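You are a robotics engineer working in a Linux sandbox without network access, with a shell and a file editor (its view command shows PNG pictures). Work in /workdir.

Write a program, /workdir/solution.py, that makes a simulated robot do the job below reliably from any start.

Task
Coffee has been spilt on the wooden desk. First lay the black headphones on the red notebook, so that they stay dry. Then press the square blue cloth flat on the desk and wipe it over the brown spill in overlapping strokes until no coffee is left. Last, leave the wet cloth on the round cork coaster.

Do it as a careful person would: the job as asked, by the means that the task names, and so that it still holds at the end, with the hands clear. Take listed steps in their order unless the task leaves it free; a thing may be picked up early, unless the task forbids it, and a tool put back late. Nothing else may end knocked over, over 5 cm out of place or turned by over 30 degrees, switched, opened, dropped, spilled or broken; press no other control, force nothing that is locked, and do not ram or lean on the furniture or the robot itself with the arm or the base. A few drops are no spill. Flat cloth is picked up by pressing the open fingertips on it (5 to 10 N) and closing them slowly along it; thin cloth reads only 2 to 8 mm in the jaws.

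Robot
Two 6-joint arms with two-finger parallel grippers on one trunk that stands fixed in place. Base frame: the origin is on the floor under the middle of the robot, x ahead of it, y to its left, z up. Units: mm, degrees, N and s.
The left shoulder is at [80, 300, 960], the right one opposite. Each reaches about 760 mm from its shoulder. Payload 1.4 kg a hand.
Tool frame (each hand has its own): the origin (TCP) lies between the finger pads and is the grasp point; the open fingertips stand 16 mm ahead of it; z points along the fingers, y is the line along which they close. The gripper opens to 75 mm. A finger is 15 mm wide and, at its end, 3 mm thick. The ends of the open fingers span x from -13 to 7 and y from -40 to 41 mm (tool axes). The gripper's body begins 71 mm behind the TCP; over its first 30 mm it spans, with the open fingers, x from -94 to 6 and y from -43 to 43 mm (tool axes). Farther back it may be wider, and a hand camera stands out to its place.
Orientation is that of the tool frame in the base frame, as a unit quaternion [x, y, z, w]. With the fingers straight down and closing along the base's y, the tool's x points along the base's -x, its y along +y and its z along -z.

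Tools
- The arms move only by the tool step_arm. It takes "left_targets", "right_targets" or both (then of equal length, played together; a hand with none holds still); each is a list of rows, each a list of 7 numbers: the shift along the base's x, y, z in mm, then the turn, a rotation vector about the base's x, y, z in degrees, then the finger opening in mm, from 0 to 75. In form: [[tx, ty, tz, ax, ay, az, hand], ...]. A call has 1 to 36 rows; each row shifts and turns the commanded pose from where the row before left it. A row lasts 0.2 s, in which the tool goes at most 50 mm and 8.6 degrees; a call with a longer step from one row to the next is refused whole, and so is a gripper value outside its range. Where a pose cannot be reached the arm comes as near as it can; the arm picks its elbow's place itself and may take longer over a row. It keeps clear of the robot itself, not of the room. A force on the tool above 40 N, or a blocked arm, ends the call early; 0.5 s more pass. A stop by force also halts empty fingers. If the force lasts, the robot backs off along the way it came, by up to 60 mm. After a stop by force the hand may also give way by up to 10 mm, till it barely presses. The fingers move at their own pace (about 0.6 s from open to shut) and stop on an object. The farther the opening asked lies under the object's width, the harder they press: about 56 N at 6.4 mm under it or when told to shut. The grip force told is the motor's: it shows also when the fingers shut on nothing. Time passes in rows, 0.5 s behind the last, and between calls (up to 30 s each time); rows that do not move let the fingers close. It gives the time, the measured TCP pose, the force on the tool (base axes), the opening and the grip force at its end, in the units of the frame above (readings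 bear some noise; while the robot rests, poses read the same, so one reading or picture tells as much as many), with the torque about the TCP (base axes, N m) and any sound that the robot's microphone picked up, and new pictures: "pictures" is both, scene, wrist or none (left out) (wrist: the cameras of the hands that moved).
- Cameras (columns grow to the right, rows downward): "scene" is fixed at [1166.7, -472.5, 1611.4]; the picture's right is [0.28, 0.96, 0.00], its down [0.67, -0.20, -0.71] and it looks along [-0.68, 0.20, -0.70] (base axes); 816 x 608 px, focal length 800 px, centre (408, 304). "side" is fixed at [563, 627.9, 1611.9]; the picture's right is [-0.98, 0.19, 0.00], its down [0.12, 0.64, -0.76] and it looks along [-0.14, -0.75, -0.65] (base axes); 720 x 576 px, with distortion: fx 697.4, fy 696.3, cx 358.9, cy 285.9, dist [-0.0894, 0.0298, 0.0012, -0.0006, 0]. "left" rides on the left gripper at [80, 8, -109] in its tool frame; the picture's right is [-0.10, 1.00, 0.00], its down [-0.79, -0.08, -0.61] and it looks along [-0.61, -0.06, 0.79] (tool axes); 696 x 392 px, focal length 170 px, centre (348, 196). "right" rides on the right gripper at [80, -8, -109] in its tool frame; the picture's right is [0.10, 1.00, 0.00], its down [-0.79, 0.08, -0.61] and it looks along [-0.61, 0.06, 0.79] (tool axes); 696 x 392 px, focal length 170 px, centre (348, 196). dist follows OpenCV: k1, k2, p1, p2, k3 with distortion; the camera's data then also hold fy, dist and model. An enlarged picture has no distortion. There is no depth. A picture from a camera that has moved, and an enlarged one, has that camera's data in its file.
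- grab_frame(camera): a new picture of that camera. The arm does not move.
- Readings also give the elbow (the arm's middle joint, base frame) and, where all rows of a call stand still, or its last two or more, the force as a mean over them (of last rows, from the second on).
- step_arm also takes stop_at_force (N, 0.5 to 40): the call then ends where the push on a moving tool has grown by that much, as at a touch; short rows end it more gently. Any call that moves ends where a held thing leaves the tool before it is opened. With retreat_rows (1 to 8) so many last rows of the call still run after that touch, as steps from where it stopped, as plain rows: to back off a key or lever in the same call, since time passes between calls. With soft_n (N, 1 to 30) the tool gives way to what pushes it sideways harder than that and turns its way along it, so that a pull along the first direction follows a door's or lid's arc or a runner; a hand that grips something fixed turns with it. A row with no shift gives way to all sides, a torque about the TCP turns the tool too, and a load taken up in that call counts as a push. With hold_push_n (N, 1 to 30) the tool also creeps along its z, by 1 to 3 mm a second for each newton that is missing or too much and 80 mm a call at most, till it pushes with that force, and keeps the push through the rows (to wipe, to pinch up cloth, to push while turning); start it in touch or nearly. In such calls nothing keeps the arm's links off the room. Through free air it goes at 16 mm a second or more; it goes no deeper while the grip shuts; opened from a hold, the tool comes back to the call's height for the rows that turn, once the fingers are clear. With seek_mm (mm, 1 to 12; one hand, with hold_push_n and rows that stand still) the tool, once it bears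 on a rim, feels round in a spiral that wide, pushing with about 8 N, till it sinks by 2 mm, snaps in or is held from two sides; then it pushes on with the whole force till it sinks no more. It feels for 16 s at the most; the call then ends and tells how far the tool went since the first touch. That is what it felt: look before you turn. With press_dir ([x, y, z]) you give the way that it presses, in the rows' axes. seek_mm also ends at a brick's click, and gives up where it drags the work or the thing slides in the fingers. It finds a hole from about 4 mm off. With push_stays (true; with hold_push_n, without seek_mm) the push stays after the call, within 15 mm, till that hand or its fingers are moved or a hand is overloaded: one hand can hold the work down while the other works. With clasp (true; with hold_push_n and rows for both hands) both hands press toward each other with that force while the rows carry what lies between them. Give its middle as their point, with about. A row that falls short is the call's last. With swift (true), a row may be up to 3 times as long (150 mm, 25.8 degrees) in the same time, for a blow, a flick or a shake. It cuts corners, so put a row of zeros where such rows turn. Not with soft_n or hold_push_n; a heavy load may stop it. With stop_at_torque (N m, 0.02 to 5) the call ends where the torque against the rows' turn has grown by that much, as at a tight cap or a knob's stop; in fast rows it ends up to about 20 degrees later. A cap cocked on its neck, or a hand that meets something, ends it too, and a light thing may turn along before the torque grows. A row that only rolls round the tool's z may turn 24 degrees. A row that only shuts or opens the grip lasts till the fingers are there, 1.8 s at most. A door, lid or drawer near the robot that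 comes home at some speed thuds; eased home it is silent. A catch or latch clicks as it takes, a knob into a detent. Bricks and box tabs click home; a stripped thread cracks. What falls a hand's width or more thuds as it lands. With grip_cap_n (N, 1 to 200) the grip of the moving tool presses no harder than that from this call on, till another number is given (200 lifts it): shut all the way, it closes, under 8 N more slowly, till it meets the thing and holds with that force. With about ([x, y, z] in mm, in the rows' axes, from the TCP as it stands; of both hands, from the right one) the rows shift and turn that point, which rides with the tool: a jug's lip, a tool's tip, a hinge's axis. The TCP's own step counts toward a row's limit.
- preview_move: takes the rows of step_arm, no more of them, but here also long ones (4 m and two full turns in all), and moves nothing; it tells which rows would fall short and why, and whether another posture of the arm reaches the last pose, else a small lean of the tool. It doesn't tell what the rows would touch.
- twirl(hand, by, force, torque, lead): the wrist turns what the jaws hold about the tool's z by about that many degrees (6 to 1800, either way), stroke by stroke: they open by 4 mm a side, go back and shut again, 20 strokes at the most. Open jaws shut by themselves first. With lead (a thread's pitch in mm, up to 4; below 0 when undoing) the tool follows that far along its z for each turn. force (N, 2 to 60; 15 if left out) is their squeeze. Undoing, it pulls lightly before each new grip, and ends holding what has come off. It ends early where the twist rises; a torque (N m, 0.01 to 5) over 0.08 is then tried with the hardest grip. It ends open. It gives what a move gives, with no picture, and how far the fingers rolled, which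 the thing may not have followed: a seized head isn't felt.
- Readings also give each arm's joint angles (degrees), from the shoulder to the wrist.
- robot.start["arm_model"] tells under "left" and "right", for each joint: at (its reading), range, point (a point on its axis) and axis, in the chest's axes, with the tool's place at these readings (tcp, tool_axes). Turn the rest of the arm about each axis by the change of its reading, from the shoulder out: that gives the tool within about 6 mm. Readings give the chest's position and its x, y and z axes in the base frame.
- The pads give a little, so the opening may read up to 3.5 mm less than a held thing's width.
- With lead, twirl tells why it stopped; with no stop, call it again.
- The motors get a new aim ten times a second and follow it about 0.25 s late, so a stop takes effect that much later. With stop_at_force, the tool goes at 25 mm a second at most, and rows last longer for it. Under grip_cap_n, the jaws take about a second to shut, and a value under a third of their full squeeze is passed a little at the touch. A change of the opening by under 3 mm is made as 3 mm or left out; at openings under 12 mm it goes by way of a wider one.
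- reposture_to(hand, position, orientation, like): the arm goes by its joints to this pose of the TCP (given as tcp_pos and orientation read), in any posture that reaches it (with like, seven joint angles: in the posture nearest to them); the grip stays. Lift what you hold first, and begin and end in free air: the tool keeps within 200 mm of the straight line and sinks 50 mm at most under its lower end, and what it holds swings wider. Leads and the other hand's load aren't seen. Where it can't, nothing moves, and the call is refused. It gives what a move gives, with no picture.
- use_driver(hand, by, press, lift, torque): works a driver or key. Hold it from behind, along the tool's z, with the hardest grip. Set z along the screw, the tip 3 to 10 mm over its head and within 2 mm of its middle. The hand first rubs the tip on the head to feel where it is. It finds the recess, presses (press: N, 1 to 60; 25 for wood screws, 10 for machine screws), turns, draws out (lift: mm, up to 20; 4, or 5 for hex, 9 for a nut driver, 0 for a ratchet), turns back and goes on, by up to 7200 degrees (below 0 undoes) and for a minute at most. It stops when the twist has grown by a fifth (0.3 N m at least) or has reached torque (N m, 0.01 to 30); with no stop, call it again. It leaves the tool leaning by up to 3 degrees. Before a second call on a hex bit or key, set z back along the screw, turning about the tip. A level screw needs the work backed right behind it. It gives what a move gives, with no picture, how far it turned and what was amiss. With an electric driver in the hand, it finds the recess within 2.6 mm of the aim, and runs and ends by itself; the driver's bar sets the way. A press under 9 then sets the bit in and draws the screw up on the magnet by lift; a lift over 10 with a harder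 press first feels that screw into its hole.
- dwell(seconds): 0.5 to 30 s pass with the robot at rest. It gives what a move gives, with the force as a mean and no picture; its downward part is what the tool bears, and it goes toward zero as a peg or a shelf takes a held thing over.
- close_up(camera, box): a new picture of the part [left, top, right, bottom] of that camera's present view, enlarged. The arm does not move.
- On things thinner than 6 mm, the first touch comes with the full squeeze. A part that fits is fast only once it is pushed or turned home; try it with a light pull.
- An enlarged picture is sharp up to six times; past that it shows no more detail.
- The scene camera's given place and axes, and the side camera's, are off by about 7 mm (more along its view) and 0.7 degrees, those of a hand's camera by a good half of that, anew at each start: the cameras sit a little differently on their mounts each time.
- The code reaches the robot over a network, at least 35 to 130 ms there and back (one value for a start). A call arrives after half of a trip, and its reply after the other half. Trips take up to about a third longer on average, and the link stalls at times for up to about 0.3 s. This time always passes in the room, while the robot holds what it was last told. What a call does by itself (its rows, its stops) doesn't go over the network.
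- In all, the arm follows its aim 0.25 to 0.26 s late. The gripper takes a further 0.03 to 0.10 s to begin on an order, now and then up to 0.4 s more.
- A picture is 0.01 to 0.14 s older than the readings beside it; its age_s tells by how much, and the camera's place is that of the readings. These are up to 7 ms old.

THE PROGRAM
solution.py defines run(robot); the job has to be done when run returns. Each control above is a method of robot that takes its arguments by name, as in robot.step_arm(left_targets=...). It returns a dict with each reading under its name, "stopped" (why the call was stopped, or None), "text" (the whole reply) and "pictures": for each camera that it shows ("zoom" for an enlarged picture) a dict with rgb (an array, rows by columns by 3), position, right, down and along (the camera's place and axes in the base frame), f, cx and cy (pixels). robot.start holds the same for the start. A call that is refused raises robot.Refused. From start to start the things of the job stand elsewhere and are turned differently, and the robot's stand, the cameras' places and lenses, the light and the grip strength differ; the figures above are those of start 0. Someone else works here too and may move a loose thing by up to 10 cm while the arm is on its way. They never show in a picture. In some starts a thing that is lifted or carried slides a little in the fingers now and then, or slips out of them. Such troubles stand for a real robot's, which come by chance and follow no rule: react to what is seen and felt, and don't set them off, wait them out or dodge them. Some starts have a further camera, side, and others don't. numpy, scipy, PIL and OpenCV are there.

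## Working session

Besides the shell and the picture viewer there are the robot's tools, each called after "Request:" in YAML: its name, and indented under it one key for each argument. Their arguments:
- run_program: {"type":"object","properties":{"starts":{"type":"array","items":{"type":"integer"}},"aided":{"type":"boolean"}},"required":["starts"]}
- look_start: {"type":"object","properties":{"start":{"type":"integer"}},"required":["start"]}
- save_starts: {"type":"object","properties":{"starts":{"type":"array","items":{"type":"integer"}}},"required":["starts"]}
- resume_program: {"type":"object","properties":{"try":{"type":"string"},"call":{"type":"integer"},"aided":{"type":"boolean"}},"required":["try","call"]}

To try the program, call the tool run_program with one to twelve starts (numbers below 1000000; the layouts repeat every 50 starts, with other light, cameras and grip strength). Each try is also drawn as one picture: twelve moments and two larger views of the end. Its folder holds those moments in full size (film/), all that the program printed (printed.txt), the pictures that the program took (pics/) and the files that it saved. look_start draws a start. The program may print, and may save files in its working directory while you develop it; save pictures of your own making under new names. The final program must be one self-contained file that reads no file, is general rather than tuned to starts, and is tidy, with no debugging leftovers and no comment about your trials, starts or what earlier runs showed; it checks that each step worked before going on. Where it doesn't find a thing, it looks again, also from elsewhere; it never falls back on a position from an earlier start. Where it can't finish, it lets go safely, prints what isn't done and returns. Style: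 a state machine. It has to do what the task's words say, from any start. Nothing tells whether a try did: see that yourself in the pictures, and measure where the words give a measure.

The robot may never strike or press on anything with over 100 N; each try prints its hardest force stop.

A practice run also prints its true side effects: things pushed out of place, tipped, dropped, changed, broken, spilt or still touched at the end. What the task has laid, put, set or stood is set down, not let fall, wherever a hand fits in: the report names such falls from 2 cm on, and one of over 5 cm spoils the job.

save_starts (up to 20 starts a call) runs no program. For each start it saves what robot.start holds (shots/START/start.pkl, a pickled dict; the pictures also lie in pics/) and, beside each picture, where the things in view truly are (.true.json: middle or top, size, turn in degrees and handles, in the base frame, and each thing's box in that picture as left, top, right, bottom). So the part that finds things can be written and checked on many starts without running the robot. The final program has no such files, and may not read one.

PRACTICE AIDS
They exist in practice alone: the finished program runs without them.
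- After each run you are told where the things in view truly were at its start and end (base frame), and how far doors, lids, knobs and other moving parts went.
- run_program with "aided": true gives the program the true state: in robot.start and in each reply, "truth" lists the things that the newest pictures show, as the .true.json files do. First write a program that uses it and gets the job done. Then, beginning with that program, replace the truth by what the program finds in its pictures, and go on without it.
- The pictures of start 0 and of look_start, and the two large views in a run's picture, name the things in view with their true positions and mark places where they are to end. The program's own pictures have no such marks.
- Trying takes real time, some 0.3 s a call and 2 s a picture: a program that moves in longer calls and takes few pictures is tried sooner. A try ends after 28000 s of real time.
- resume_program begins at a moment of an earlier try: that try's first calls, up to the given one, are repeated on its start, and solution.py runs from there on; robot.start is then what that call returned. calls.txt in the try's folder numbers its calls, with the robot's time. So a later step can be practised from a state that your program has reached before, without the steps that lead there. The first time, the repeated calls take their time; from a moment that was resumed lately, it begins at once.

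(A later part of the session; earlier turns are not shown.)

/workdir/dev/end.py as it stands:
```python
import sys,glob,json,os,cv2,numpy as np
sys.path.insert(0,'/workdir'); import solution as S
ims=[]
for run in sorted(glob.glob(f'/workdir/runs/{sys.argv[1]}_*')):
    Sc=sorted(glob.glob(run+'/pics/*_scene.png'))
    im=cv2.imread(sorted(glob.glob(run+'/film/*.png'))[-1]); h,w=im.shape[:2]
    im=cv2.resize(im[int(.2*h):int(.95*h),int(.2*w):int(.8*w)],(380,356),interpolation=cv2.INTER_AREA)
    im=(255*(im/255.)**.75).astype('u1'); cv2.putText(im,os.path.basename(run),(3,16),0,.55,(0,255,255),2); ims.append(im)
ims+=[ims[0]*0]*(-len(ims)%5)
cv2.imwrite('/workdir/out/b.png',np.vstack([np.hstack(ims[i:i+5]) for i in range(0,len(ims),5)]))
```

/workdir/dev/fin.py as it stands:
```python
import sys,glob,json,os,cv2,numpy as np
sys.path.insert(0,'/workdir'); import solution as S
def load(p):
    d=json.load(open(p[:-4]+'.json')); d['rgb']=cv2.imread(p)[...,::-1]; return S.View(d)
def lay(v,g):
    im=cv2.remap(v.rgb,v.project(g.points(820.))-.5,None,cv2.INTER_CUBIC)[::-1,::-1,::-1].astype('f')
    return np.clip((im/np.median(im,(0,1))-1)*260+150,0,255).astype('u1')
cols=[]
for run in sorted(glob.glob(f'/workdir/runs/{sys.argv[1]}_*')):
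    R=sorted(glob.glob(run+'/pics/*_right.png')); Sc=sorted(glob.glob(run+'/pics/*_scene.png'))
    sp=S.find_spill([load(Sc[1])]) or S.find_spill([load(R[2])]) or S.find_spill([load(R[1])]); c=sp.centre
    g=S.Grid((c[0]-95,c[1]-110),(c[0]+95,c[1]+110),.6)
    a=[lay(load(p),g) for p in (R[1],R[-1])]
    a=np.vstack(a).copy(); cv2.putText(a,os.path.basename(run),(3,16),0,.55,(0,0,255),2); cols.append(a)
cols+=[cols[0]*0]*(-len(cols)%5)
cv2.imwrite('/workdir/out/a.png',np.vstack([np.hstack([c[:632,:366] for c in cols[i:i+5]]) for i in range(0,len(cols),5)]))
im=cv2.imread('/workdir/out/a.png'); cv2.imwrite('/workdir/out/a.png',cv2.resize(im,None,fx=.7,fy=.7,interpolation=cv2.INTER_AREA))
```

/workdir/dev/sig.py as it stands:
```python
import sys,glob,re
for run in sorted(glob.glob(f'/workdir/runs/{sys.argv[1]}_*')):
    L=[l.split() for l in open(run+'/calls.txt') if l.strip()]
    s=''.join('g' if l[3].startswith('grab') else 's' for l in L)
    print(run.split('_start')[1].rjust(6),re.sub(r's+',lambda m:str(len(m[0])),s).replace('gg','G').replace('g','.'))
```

View /workdir/out/a.png

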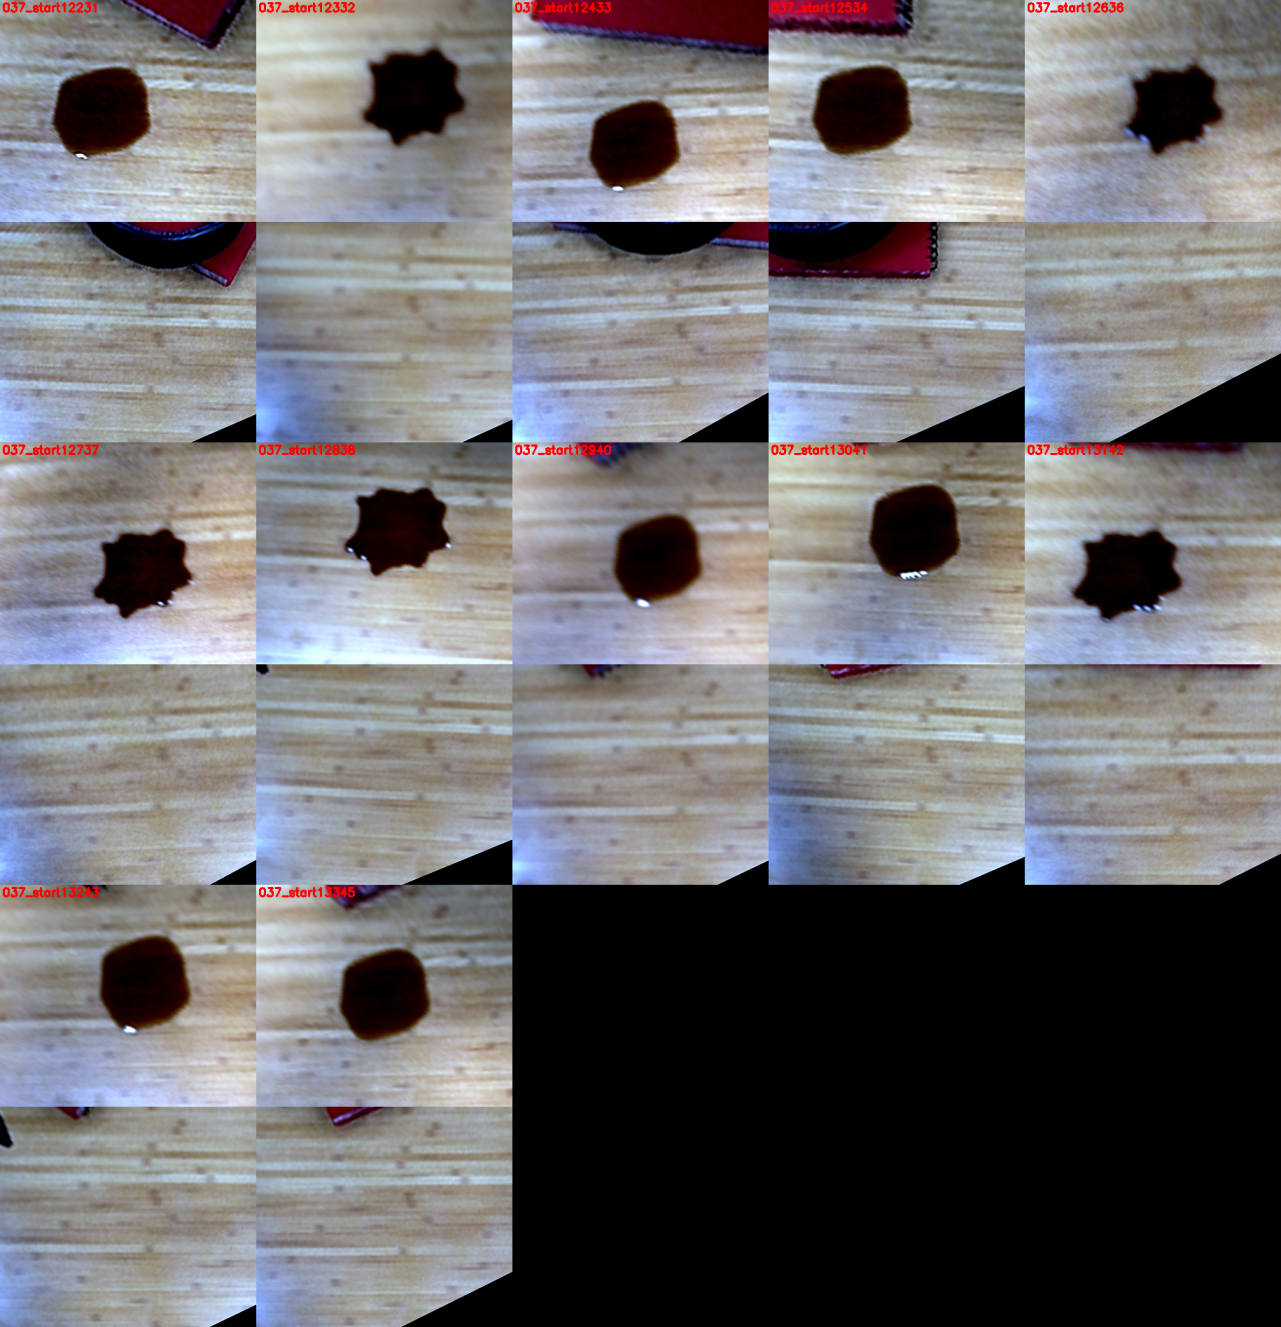

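View /workdir/out/b.png

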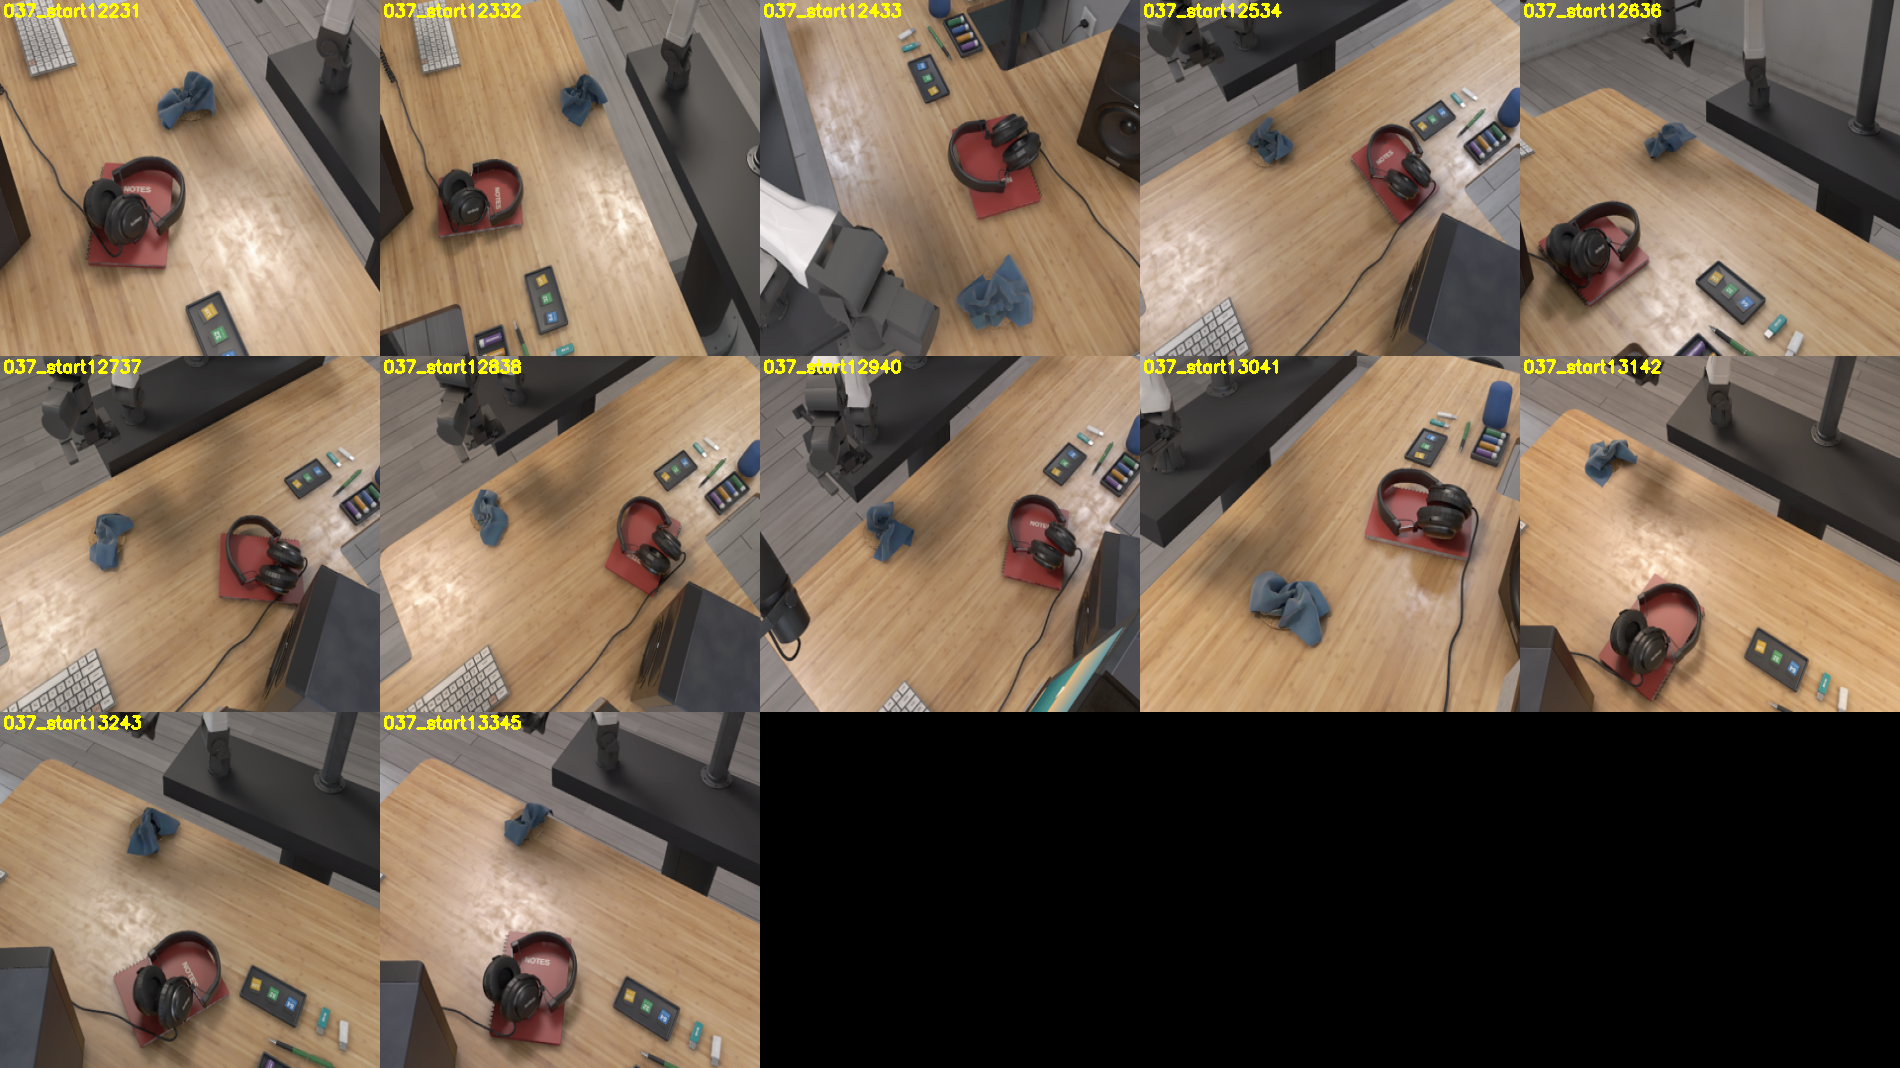

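Request:
run_program:
  starts: [13446,13547,13649,13724,13835,13903,14013,14114,14229,14305]

```text
start 13446: the program ran to its end; ended at 173 s after 90 calls; force stops 0; side effects: none; picture: runs/038_start13446/film.png
truly, at the start (base frame, mm): headphones middle [671.0, -445.0, 862.0], turned -90.0 degrees; notebook middle [634.0, -169.0, 826.0], turned -109.0 degrees; cleaning cloth middle [373.0, 98.0, 821.0], its own corners [[263.0, 198.0, 821.0], [276.0, -9.0, 821.0], [475.0, 1.0, 821.0], [462.0, 208.0, 822.0]], 100% lying open; coaster middle [417.0, -421.0, 823.0], turned 156.0 degrees; usb stick middle [536.0, 215.0, 824.0], turned -78.0 degrees; usb stick middle [531.0, 170.0, 824.0], turned -90.0 degrees; memory card middle [535.0, 100.0, 825.0], turned -96.0 degrees; spare windscreen middle [655.0, 260.0, 868.0], turned -90.0 degrees; memory card middle [535.0, 60.0, 825.0], turned -89.0 degrees; pen middle [605.0, 150.0, 825.0], turned -83.0 degrees; card tray middle [535.0, 60.0, 825.0], turned -90.0 degrees; memory card middle [535.0, 20.0, 825.0], turned -82.0 degrees; rechargeable cell middle [675.0, 192.0, 831.0], turned -90.0 degrees; microphone middle [468.0, -786.0, 1200.0], turned to 0.0 degrees (shut 0.0, open 25.0); foam windscreen middle [432.0, -785.0, 1249.0], turned -162.0 degrees; rechargeable cell middle [675.0, 162.0, 831.0], turned -90.0 degrees
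truly, at the end (base frame, mm): headphones middle [627.0, -160.0, 875.0], turned -113.0 degrees; notebook middle [634.0, -169.0, 826.0], turned -109.0 degrees; cleaning cloth middle [417.0, -429.0, 839.0], its own corners [[435.0, -418.0, 831.0], [367.0, -377.0, 821.0], [365.0, -421.0, 828.0], [460.0, -466.0, 821.0]], 23% lying open; coaster middle [417.0, -421.0, 823.0], turned 156.0 degrees
truly, parts that move: microphone turns from 0 (shut) to 25 (open) degrees: 0 at the start, 0 to 0 on the way, 0 at the end; ctrl key slides from 0 (shut) to 2 (open) mm: -0 at the start, -0 to -0 on the way, -0 at the end; fn key slides from 0 (shut) to 2 (open) mm: -0 at the start, -0 to -0 on the way, -0 at the end; shift key slides from 0 (shut) to 2 (open) mm: -0 at the start, -0 to -0 on the way, -0 at the end; alt key slides from 0 (shut) to 2 (open) mm: -0 at the start, -0 to -0 on the way, -0 at the end; caps key slides from 0 (shut) to 2 (open) mm: -0 at the start, -0 to -0 on the way, -0 at the end; letter z key slides from 0 (shut) to 2 (open) mm: -0 at the start, -0 to -0 on the way, -0 at the end; tab key slides from 0 (shut) to 2 (open) mm: -0 at the start, -0 to -0 on the way, -0 at the end
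The job is done.

start 13547: the program ran to its end; ended at 163 s after 85 calls; force stops 0; side effects: none; picture: runs/038_start13547/film.png
truly, at the start (base frame, mm): headphones middle [671.0, -445.0, 862.0], turned -90.0 degrees; notebook middle [650.0, -136.0, 826.0], turned -100.0 degrees; cleaning cloth middle [373.0, 98.0, 821.0], its own corners [[263.0, 198.0, 821.0], [276.0, -9.0, 821.0], [475.0, 1.0, 821.0], [462.0, 208.0, 822.0]], 100% lying open; coaster middle [403.0, -342.0, 823.0], turned 67.0 degrees; usb stick middle [536.0, 215.0, 824.0], turned -78.0 degrees; usb stick middle [531.0, 170.0, 824.0], turned -90.0 degrees; memory card middle [535.0, 100.0, 825.0], turned -96.0 degrees; spare windscreen middle [655.0, 260.0, 868.0], turned -90.0 degrees; memory card middle [535.0, 60.0, 825.0], turned -89.0 degrees; card tray middle [535.0, 60.0, 825.0], turned -90.0 degrees; pen middle [605.0, 150.0, 825.0], turned -83.0 degrees; memory card middle [535.0, 20.0, 825.0], turned -82.0 degrees; rechargeable cell middle [675.0, 192.0, 831.0], turned -90.0 degrees; microphone middle [468.0, -786.0, 1200.0], turned to 0.0 degrees (shut 0.0, open 25.0); foam windscreen middle [432.0, -785.0, 1249.0], turned -162.0 degrees; rechargeable cell middle [675.0, 162.0, 831.0], turned -90.0 degrees
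truly, at the end (base frame, mm): headphones middle [642.0, -130.0, 875.0], turned -104.0 degrees; notebook middle [650.0, -136.0, 826.0], turned -100.0 degrees; cleaning cloth middle [416.0, -330.0, 836.0], its own corners [[456.0, -256.0, 821.0], [364.0, -358.0, 834.0], [388.0, -345.0, 828.0], [477.0, -336.0, 840.0]], 29% lying open; coaster middle [403.0, -342.0, 823.0], turned 67.0 degrees; microphone middle [468.0, -786.0, 1200.0], turned to 0.0 degrees (shut 0.0, open 25.0)
truly, parts that move: microphone turns from 0 (shut) to 25 (open) degrees: 0 at the start, 0 to 0 on the way, 0 at the end; ctrl key slides from 0 (shut) to 2 (open) mm: -0 at the start, -0 to -0 on the way, -0 at the end; fn key slides from 0 (shut) to 2 (open) mm: -0 at the start, -0 to -0 on the way, -0 at the end; shift key slides from 0 (shut) to 2 (open) mm: -0 at the start, -0 to -0 on the way, -0 at the end; alt key slides from 0 (shut) to 2 (open) mm: -0 at the start, -0 to -0 on the way, -0 at the end; caps key slides from 0 (shut) to 2 (open) mm: -0 at the start, -0 to -0 on the way, -0 at the end; letter z key slides from 0 (shut) to 2 (open) mm: -0 at the start, -0 to -0 on the way, -0 at the end; tab key slides from 0 (shut) to 2 (open) mm: -0 at the start, -0 to -0 on the way, -0 at the end
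The job is done.

start 13649: the program ran to its end; ended at 162 s after 84 calls; force stops 0; side effects: none; picture: runs/038_start13649/film.png
truly, at the start (base frame, mm): headphones middle [621.0, -495.0, 862.0], turned -90.0 degrees; notebook middle [555.0, -240.0, 826.0], turned -19.0 degrees; cleaning cloth middle [323.0, 48.0, 821.0], its own corners [[213.0, 148.0, 821.0], [226.0, -59.0, 821.0], [425.0, -48.0, 821.0], [412.0, 158.0, 822.0]], 100% lying open; coaster middle [306.0, -458.0, 823.0], turned 57.0 degrees; usb stick middle [486.0, 165.0, 824.0], turned -78.0 degrees; usb stick middle [481.0, 120.0, 824.0], turned -90.0 degrees; spare windscreen middle [605.0, 210.0, 868.0], turned -90.0 degrees; memory card middle [485.0, 50.0, 825.0], turned -96.0 degrees; pen middle [555.0, 100.0, 825.0], turned -83.0 degrees; memory card middle [485.0, 10.0, 825.0], turned -89.0 degrees; card tray middle [485.0, 10.0, 825.0], turned -90.0 degrees; rechargeable cell middle [625.0, 142.0, 831.0], turned -90.0 degrees; memory card middle [485.0, -30.0, 825.0], turned -82.0 degrees; rechargeable cell middle [625.0, 112.0, 831.0], turned -90.0 degrees; cell tray middle [625.0, 95.0, 827.0], turned -90.0 degrees; rechargeable cell middle [625.0, 82.0, 831.0], turned -90.0 degrees
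truly, at the end (base frame, mm): headphones middle [555.0, -234.0, 875.0], turned -112.0 degrees; notebook middle [555.0, -240.0, 826.0], turned -19.0 degrees; cleaning cloth middle [306.0, -448.0, 837.0], its own corners [[390.0, -459.0, 821.0], [223.0, -404.0, 821.0], [285.0, -479.0, 831.0], [377.0, -497.0, 821.0]], 29% lying open; coaster middle [305.0, -458.0, 823.0], turned 57.0 degrees; ctrl key middle [554.0, -705.0, 826.0], slid to -0.0 (shut 0.0, open 2.0)
truly, parts that move: ctrl key slides from 0 (shut) to 2 (open) mm: -0 at the start, -0 to -0 on the way, -0 at the end; fn key slides from 0 (shut) to 2 (open) mm: -0 at the start, -0 to -0 on the way, -0 at the end; shift key slides from 0 (shut) to 2 (open) mm: -0 at the start, -0 to -0 on the way, -0 at the end; caps key slides from 0 (shut) to 2 (open) mm: -0 at the start, -0 to -0 on the way, -0 at the end; microphone turns from 0 (shut) to 25 (open) degrees: 0 at the start, 0 to 0 on the way, 0 at the end; alt key slides from 0 (shut) to 2 (open) mm: -0 at the start, -0 to -0 on the way, -0 at the end; tab key slides from 0 (shut) to 2 (open) mm: -0 at the start, -0 to -0 on the way, -0 at the end; letter z key slides from 0 (shut) to 2 (open) mm: -0 at the start, -0 to -0 on the way, -0 at the end
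The job is done.

start 13724: the program ran to its end; ended at 175 s after 96 calls; force stops 0; side effects: none; picture: runs/038_start13724/film.png
truly, at the start (base frame, mm): headphones middle [671.0, -445.0, 862.0], turned -90.0 degrees; notebook middle [600.0, -215.0, 826.0], turned -76.0 degrees; cleaning cloth middle [373.0, 98.0, 821.0], its own corners [[263.0, 198.0, 821.0], [276.0, -9.0, 821.0], [475.0, 2.0, 821.0], [462.0, 208.0, 822.0]], 100% lying open; coaster middle [373.0, -355.0, 823.0], turned 172.0 degrees; usb stick middle [535.0, 215.0, 824.0], turned -78.0 degrees; usb stick middle [531.0, 170.0, 824.0], turned -90.0 degrees; memory card middle [535.0, 100.0, 825.0], turned -96.0 degrees; spare windscreen middle [655.0, 260.0, 868.0], turned -90.0 degrees; memory card middle [535.0, 60.0, 825.0], turned -89.0 degrees; pen middle [605.0, 150.0, 825.0], turned -83.0 degrees; card tray middle [535.0, 60.0, 825.0], turned -90.0 degrees; memory card middle [535.0, 20.0, 825.0], turned -82.0 degrees; rechargeable cell middle [675.0, 192.0, 831.0], turned -90.0 degrees; rechargeable cell middle [675.0, 162.0, 831.0], turned -90.0 degrees; cell tray middle [675.0, 145.0, 827.0], turned -90.0 degrees; rechargeable cell middle [675.0, 132.0, 831.0], turned -90.0 degrees
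truly, at the end (base frame, mm): headphones middle [598.0, -214.0, 875.0], turned -108.0 degrees; notebook middle [600.0, -215.0, 826.0], turned -76.0 degrees; cleaning cloth middle [381.0, -347.0, 838.0], its own corners [[397.0, -276.0, 821.0], [298.0, -340.0, 821.0], [344.0, -361.0, 827.0], [468.0, -353.0, 822.0]], 29% lying open; coaster middle [373.0, -355.0, 823.0], turned 172.0 degrees
truly, parts that move: microphone turns from 0 (shut) to 25 (open) degrees: 0 at the start, 0 to 0 on the way, 0 at the end; ctrl key slides from 0 (shut) to 2 (open) mm: -0 at the start, -0 to -0 on the way, -0 at the end; fn key slides from 0 (shut) to 2 (open) mm: -0 at the start, -0 to -0 on the way, -0 at the end; shift key slides from 0 (shut) to 2 (open) mm: -0 at the start, -0 to -0 on the way, -0 at the end; alt key slides from 0 (shut) to 2 (open) mm: -0 at the start, -0 to -0 on the way, -0 at the end; caps key slides from 0 (shut) to 2 (open) mm: -0 at the start, -0 to -0 on the way, -0 at the end; letter z key slides from 0 (shut) to 2 (open) mm: -0 at the start, -0 to -0 on the way, -0 at the end; tab key slides from 0 (shut) to 2 (open) mm: -0 at the start, -0 to -0 on the way, -0 at the end
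The job is done.

start 13835: the program ran to its end; ended at 193 s after 99 calls; force stops 0; side effects: none; picture: runs/038_start13835/film.png
truly, at the start (base frame, mm): headphones middle [771.0, -345.0, 862.0], turned -90.0 degrees; notebook middle [723.0, -127.0, 826.0], turned 95.0 degrees; cleaning cloth middle [473.0, 198.0, 821.0], its own corners [[363.0, 298.0, 821.0], [376.0, 91.0, 821.0], [575.0, 101.0, 821.0], [562.0, 308.0, 822.0]], 100% lying open; coaster middle [376.0, -297.0, 823.0], turned -112.0 degrees; memory card middle [635.0, 120.0, 825.0], turned -82.0 degrees; memory card middle [635.0, 160.0, 825.0], turned -89.0 degrees; card tray middle [635.0, 160.0, 825.0], turned -90.0 degrees; foam windscreen middle [532.0, -685.0, 1249.0], turned -162.0 degrees; memory card middle [635.0, 200.0, 825.0], turned -96.0 degrees; microphone middle [568.0, -686.0, 1200.0], turned to 0.0 degrees (shut 0.0, open 25.0)
truly, at the end (base frame, mm): headphones middle [722.0, -126.0, 875.0], turned -66.0 degrees; notebook middle [723.0, -127.0, 826.0], turned 95.0 degrees; cleaning cloth middle [375.0, -317.0, 838.0], its own corners [[340.0, -304.0, 827.0], [338.0, -319.0, 784.0], [383.0, -347.0, 821.0], [408.0, -312.0, 833.0]], 25% lying open; coaster middle [376.0, -297.0, 823.0], turned -112.0 degrees
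truly, parts that move: microphone turns from 0 (shut) to 25 (open) degrees: 0 at the start, 0 to 0 on the way, 0 at the end; ctrl key slides from 0 (shut) to 2 (open) mm: -0 at the start, -0 to -0 on the way, -0 at the end; fn key slides from 0 (shut) to 2 (open) mm: -0 at the start, -0 to -0 on the way, -0 at the end; alt key slides from 0 (shut) to 2 (open) mm: -0 at the start, -0 to -0 on the way, -0 at the end; shift key slides from 0 (shut) to 2 (open) mm: -0 at the start, -0 to -0 on the way, -0 at the end; microphone yoke turns from 0 (shut) to 35 (open) degrees: 0 at the start, 0 to 0 on the way, 0 at the end; letter z key slides from 0 (shut) to 2 (open) mm: -0 at the start, -0 to -0 on the way, -0 at the end; caps key slides from 0 (shut) to 2 (open) mm: -0 at the start, -0 to -0 on the way, -0 at the end
The job is done.

start 13903: the program ran to its end; ended at 160 s after 88 calls; force stops 0; side effects: none; picture: runs/038_start13903/film.png
truly, at the start (base frame, mm): headphones middle [721.0, -395.0, 862.0], turned -90.0 degrees; notebook middle [686.0, -125.0, 826.0], turned 85.0 degrees; cleaning cloth middle [423.0, 148.0, 821.0], its own corners [[313.0, 248.0, 821.0], [326.0, 41.0, 821.0], [525.0, 51.0, 821.0], [512.0, 258.0, 822.0]], 100% lying open; coaster middle [449.0, -310.0, 823.0], turned 99.0 degrees; usb stick middle [586.0, 265.0, 824.0], turned -78.0 degrees; usb stick middle [581.0, 220.0, 824.0], turned -90.0 degrees; memory card middle [585.0, 150.0, 825.0], turned -96.0 degrees; memory card middle [585.0, 110.0, 825.0], turned -89.0 degrees; card tray middle [585.0, 110.0, 825.0], turned -90.0 degrees; memory card middle [585.0, 70.0, 825.0], turned -82.0 degrees; pen middle [655.0, 200.0, 825.0], turned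 -83.0 degrees; foam windscreen middle [482.0, -735.0, 1249.0], turned -162.0 degrees; microphone middle [518.0, -736.0, 1200.0], turned to 0.0 degrees (shut 0.0, open 25.0); spare windscreen middle [705.0, 310.0, 868.0], turned -90.0 degrees
truly, at the end (base frame, mm): headphones middle [683.0, -127.0, 875.0], turned -62.0 degrees; notebook middle [686.0, -125.0, 826.0], turned 85.0 degrees; cleaning cloth middle [440.0, -312.0, 838.0], its own corners [[464.0, -213.0, 822.0], [357.0, -266.0, 821.0], [453.0, -346.0, 827.0], [446.0, -324.0, 828.0]], 35% lying open; coaster middle [449.0, -310.0, 823.0], turned 100.0 degrees
truly, parts that move: microphone turns from 0 (shut) to 25 (open) degrees: 0 at the start, 0 to 0 on the way, 0 at the end; ctrl key slides from 0 (shut) to 2 (open) mm: -0 at the start, -0 to -0 on the way, -0 at the end; fn key slides from 0 (shut) to 2 (open) mm: -0 at the start, -0 to -0 on the way, -0 at the end; alt key slides from 0 (shut) to 2 (open) mm: -0 at the start, -0 to -0 on the way, -0 at the end; shift key slides from 0 (shut) to 2 (open) mm: -0 at the start, -0 to -0 on the way, -0 at the end; letter z key slides from 0 (shut) to 2 (open) mm: -0 at the start, -0 to -0 on the way, -0 at the end; caps key slides from 0 (shut) to 2 (open) mm: -0 at the start, -0 to -0 on the way, -0 at the end; letter x key slides from 0 (shut) to 2 (open) mm: -0 at the start, -0 to -0 on the way, -0 at the end
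The job is done.

start 14013: the program ran to its end; ended at 175 s after 86 calls; force stops 0; side effects: none; picture: runs/038_start14013/film.png
truly, at the start (base frame, mm): headphones middle [671.0, -395.0, 862.0], turned -90.0 degrees; notebook middle [662.0, -114.0, 826.0], turned -81.0 degrees; cleaning cloth middle [373.0, 148.0, 821.0], its own corners [[263.0, 248.0, 821.0], [276.0, 41.0, 821.0], [475.0, 52.0, 821.0], [462.0, 258.0, 822.0]], 100% lying open; coaster middle [302.0, -407.0, 823.0], turned -72.0 degrees; usb stick middle [535.0, 265.0, 824.0], turned -78.0 degrees; usb stick middle [531.0, 220.0, 824.0], turned -90.0 degrees; memory card middle [535.0, 150.0, 825.0], turned -96.0 degrees; memory card middle [535.0, 110.0, 825.0], turned -89.0 degrees; card tray middle [535.0, 110.0, 825.0], turned -90.0 degrees; pen middle [605.0, 200.0, 825.0], turned -83.0 degrees; memory card middle [535.0, 70.0, 825.0], turned -82.0 degrees; spare windscreen middle [655.0, 310.0, 868.0], turned -90.0 degrees; rechargeable cell middle [675.0, 242.0, 831.0], turned -90.0 degrees; rechargeable cell middle [675.0, 212.0, 831.0], turned -90.0 degrees; rechargeable cell middle [675.0, 182.0, 831.0], turned -90.0 degrees; cell tray middle [675.0, 195.0, 827.0], turned -90.0 degrees
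truly, at the end (base frame, mm): headphones middle [662.0, -119.0, 875.0], turned -59.0 degrees; notebook middle [662.0, -114.0, 826.0], turned -81.0 degrees; cleaning cloth middle [302.0, -402.0, 835.0], its own corners [[387.0, -346.0, 822.0], [254.0, -376.0, 822.0], [280.0, -432.0, 827.0], [307.0, -457.0, 830.0]], 35% lying open; coaster middle [302.0, -407.0, 823.0], turned -72.0 degrees
truly, parts that move: ctrl key slides from 0 (shut) to 2 (open) mm: -0 at the start, -0 to -0 on the way, -0 at the end; fn key slides from 0 (shut) to 2 (open) mm: -0 at the start, -0 to -0 on the way, -0 at the end; shift key slides from 0 (shut) to 2 (open) mm: -0 at the start, -0 to -0 on the way, -0 at the end; alt key slides from 0 (shut) to 2 (open) mm: -0 at the start, -0 to -0 on the way, -0 at the end; caps key slides from 0 (shut) to 2 (open) mm: -0 at the start, -0 to -0 on the way, -0 at the end; letter z key slides from 0 (shut) to 2 (open) mm: -0 at the start, -0 to -0 on the way, -0 at the end; letter a key slides from 0 (shut) to 2 (open) mm: -0 at the start, -0 to -0 on the way, -0 at the end; letter x key slides from 0 (shut) to 2 (open) mm: -0 at the start, -0 to -0 on the way, -0 at the end
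The job is done.

start 14114: the program ran to its end; ended at 179 s after 91 calls; force stops 0; side effects: none; picture: runs/038_start14114/film.png
truly, at the start (base frame, mm): headphones middle [671.0, -395.0, 862.0], turned -90.0 degrees; notebook middle [645.0, -109.0, 826.0], turned -89.0 degrees; cleaning cloth middle [373.0, 148.0, 821.0], its own corners [[263.0, 248.0, 821.0], [276.0, 41.0, 821.0], [475.0, 51.0, 821.0], [462.0, 258.0, 822.0]], 100% lying open; coaster middle [299.0, -512.0, 823.0], turned -110.0 degrees; usb stick middle [536.0, 265.0, 824.0], turned -78.0 degrees; usb stick middle [531.0, 220.0, 824.0], turned -90.0 degrees; memory card middle [535.0, 150.0, 825.0], turned -96.0 degrees; memory card middle [535.0, 110.0, 825.0], turned -89.0 degrees; card tray middle [535.0, 110.0, 825.0], turned -90.0 degrees; pen middle [605.0, 200.0, 825.0], turned -83.0 degrees; memory card middle [535.0, 70.0, 825.0], turned -82.0 degrees; spare windscreen middle [655.0, 310.0, 868.0], turned -90.0 degrees; rechargeable cell middle [675.0, 242.0, 831.0], turned -90.0 degrees; rechargeable cell middle [675.0, 212.0, 831.0], turned -90.0 degrees; rechargeable cell middle [675.0, 182.0, 831.0], turned -90.0 degrees; cell tray middle [675.0, 195.0, 827.0], turned -90.0 degrees
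truly, at the end (base frame, mm): headphones middle [653.0, -109.0, 875.0], turned -119.0 degrees; notebook middle [645.0, -109.0, 826.0], turned -89.0 degrees; cleaning cloth middle [309.0, -514.0, 838.0], its own corners [[389.0, -514.0, 821.0], [278.0, -455.0, 822.0], [278.0, -536.0, 827.0], [345.0, -558.0, 821.0]], 25% lying open; coaster middle [299.0, -512.0, 823.0], turned -110.0 degrees; microphone middle [468.0, -736.0, 1200.0], turned to 0.0 degrees (shut 0.0, open 25.0); foam windscreen middle [432.0, -735.0, 1249.0], turned -162.0 degrees; usb stick middle [536.0, 265.0, 824.0], turned -78.0 degrees
truly, parts that move: microphone turns from 0 (shut) to 25 (open) degrees: 0 at the start, 0 to 0 on the way, 0 at the end; ctrl key slides from 0 (shut) to 2 (open) mm: -0 at the start, -0 to -0 on the way, -0 at the end; fn key slides from 0 (shut) to 2 (open) mm: -0 at the start, -0 to -0 on the way, -0 at the end; shift key slides from 0 (shut) to 2 (open) mm: -0 at the start, -0 to -0 on the way, -0 at the end; alt key slides from 0 (shut) to 2 (open) mm: -0 at the start, -0 to -0 on the way, -0 at the end; caps key slides from 0 (shut) to 2 (open) mm: -0 at the start, -0 to -0 on the way, -0 at the end; letter z key slides from 0 (shut) to 2 (open) mm: -0 at the start, -0 to -0 on the way, -0 at the end; letter a key slides from 0 (shut) to 2 (open) mm: -0 at the start, -0 to -0 on the way, -0 at the end
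The job is done.

start 14229: the program ran to its end; ended at 158 s after 86 calls; force stops 0; side effects: none; picture: runs/038_start14229/film.png
truly, at the start (base frame, mm): headphones middle [721.0, -445.0, 862.0], turned -90.0 degrees; notebook middle [641.0, -195.0, 826.0], turned -11.0 degrees; cleaning cloth middle [423.0, 98.0, 821.0], its own corners [[313.0, 198.0, 821.0], [326.0, -9.0, 821.0], [525.0, 1.0, 821.0], [512.0, 208.0, 822.0]], 100% lying open; coaster middle [394.0, -365.0, 823.0], turned -9.0 degrees; usb stick middle [586.0, 215.0, 824.0], turned -78.0 degrees; usb stick middle [581.0, 170.0, 824.0], turned -90.0 degrees; memory card middle [585.0, 100.0, 825.0], turned -96.0 degrees; memory card middle [585.0, 60.0, 825.0], turned -89.0 degrees; card tray middle [585.0, 60.0, 825.0], turned -90.0 degrees; pen middle [655.0, 150.0, 825.0], turned -83.0 degrees; spare windscreen middle [705.0, 260.0, 868.0], turned -90.0 degrees; memory card middle [585.0, 20.0, 825.0], turned -82.0 degrees
truly, at the end (base frame, mm): headphones middle [640.0, -188.0, 875.0], turned -103.0 degrees; notebook middle [641.0, -195.0, 826.0], turned -11.0 degrees; cleaning cloth middle [390.0, -368.0, 838.0], its own corners [[403.0, -368.0, 828.0], [336.0, -341.0, 821.0], [358.0, -397.0, 830.0], [447.0, -401.0, 823.0]], 28% lying open; coaster middle [394.0, -365.0, 823.0], turned -9.0 degrees
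truly, parts that move: microphone turns from 0 (shut) to 25 (open) degrees: 0 at the start, 0 to 0 on the way, 0 at the end; ctrl key slides from 0 (shut) to 2 (open) mm: -0 at the start, -0 to -0 on the way, -0 at the end; fn key slides from 0 (shut) to 2 (open) mm: -0 at the start, -0 to -0 on the way, -0 at the end; shift key slides from 0 (shut) to 2 (open) mm: -0 at the start, -0 to -0 on the way, -0 at the end; alt key slides from 0 (shut) to 2 (open) mm: -0 at the start, -0 to -0 on the way, -0 at the end; caps key slides from 0 (shut) to 2 (open) mm: -0 at the start, -0 to -0 on the way, -0 at the end; tab key slides from 0 (shut) to 2 (open) mm: -0 at the start, -0 to -0 on the way, -0 at the end; tick key slides from 0 (shut) to 2 (open) mm: -0 at the start, -0 to -0 on the way, -0 at the end
The job is done.

start 14305: the program ran to its end; ended at 189 s after 89 calls; force stops 0; side effects: none; picture: runs/038_start14305/film.png
truly, at the start (base frame, mm): headphones middle [671.0, -445.0, 862.0], turned -90.0 degrees; notebook middle [594.0, -161.0, 826.0], turned 178.0 degrees; cleaning cloth middle [373.0, 98.0, 821.0], its own corners [[263.0, 198.0, 821.0], [276.0, -9.0, 821.0], [475.0, 1.0, 821.0], [462.0, 208.0, 822.0]], 100% lying open; coaster middle [392.0, -570.0, 823.0], turned 9.0 degrees; usb stick middle [536.0, 215.0, 824.0], turned -78.0 degrees; usb stick middle [531.0, 170.0, 824.0], turned -90.0 degrees; memory card middle [535.0, 100.0, 825.0], turned -96.0 degrees; spare windscreen middle [655.0, 260.0, 868.0], turned -90.0 degrees; memory card middle [535.0, 60.0, 825.0], turned -89.0 degrees; pen middle [605.0, 150.0, 825.0], turned -83.0 degrees; card tray middle [535.0, 60.0, 825.0], turned -90.0 degrees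; memory card middle [535.0, 20.0, 825.0], turned -82.0 degrees; rechargeable cell middle [675.0, 192.0, 831.0], turned -90.0 degrees; rechargeable cell middle [675.0, 162.0, 831.0], turned -90.0 degrees; cell tray middle [675.0, 145.0, 827.0], turned -90.0 degrees; rechargeable cell middle [675.0, 132.0, 831.0], turned -90.0 degrees
truly, at the end (base frame, mm): headphones middle [607.0, -166.0, 879.0], turned -114.0 degrees; notebook middle [594.0, -161.0, 826.0], turned 178.0 degrees; cleaning cloth middle [377.0, -550.0, 840.0], its own corners [[444.0, -570.0, 826.0], [354.0, -512.0, 825.0], [390.0, -512.0, 824.0], [384.0, -615.0, 828.0]], 21% lying open; coaster middle [392.0, -570.0, 823.0], turned 9.0 degrees
truly, parts that move: microphone turns from 0 (shut) to 25 (open) degrees: 0 at the start, 0 to 0 on the way, 0 at the end; ctrl key slides from 0 (shut) to 2 (open) mm: -0 at the start, -0 to -0 on the way, -0 at the end; fn key slides from 0 (shut) to 2 (open) mm: -0 at the start, -0 to -0 on the way, -0 at the end; shift key slides from 0 (shut) to 2 (open) mm: -0 at the start, -0 to -0 on the way, -0 at the end; alt key slides from 0 (shut) to 2 (open) mm: -0 at the start, -0 to -0 on the way, -0 at the end; caps key slides from 0 (shut) to 2 (open) mm: -0 at the start, -0 to -0 on the way, -0 at the end; letter z key slides from 0 (shut) to 2 (open) mm: -0 at the start, -0 to -0 on the way, -0 at the end; tab key slides from 0 (shut) to 2 (open) mm: -0 at the start, -0 to -0 on the way, -0 at the end
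The job is done.
```

```bash
cd /workdir && python dev/sig.py 038; python dev/fin.py 038; python dev/end.py 038; cmp solution.py final_v7.py && cmp solution.py runs/038_start14305/solution.py && echo same; awk 'length>120' solution.py; grep -n -i "debug\|truth\|open(\|^import\|^from" solution.py; wc -l solution.py
```

```text
 13446 3.1.2.1.6G1G8G2G1.5.14G1G1.6G1G8G1G1
 13547 3.1.1.1.6G8G2G1.4.14G1G1.6G1G8G1G1
 13649 3.1.1.1.6G8G1G1.4.14G1G1.6G1G8G1G1
 13724 3.1.1G1.1.9G1G8G3G2.4.14G1G1.6G1G8G1G1
 13835 3.1.1.1.7G8G1G2.9G1.4.14G1G1.6G1G8G1G1
 13903 3.1.1.1.7G8G1G2.4.14G1G1.8G1G8G1G1
 14013 3.1.1.1.7G8G1G2.4.14G1G1.6G1G8G1G1
 14114 3.1.1.1.7G2G9G2G1.4.14G1G1.6G1G8G1G1
 14229 3.1.1.1.6G8G1G1.4.14G3G2.5G1G8G1G1
 14305 3.1.2.1.6G9G3G1.4.14G1G1.6G1G9G1G1
same
7:import copy
8:from dataclasses import dataclass
10:import cv2
11:import numpy as np
12:from scipy.optimize import least_squares
1130 solution.py
```

View /workdir/out/a.png

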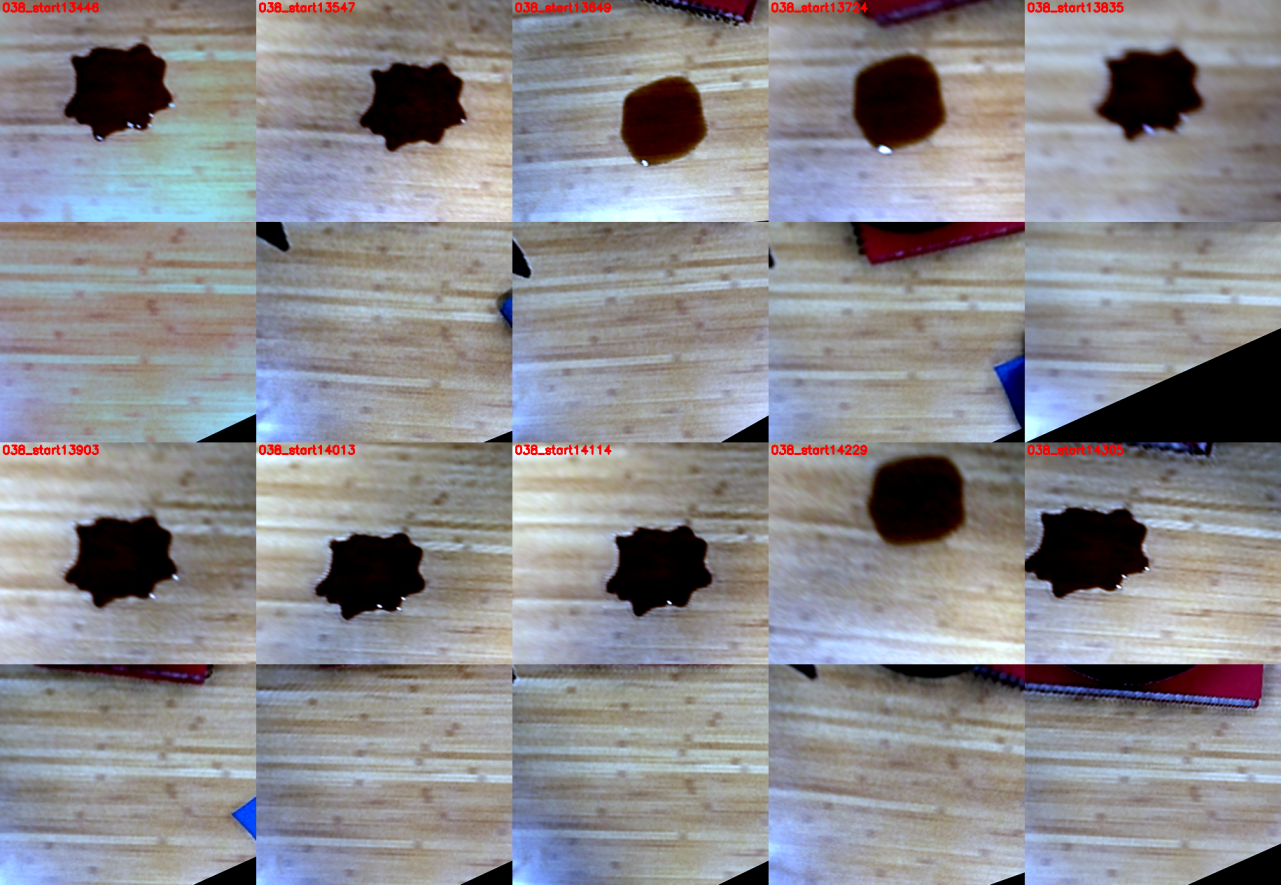

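View /workdir/out/b.png

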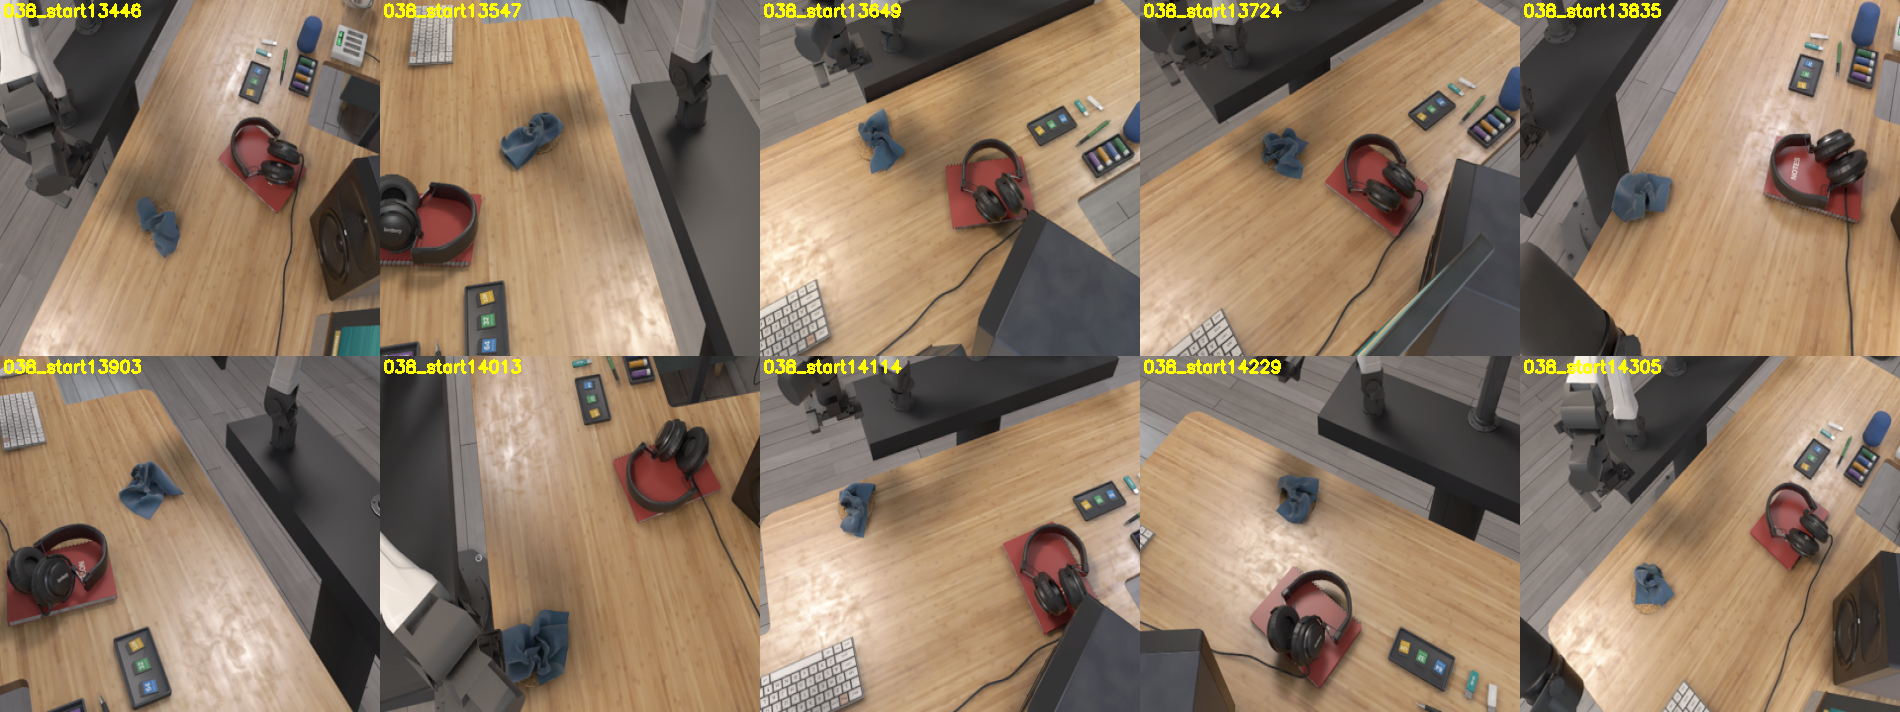

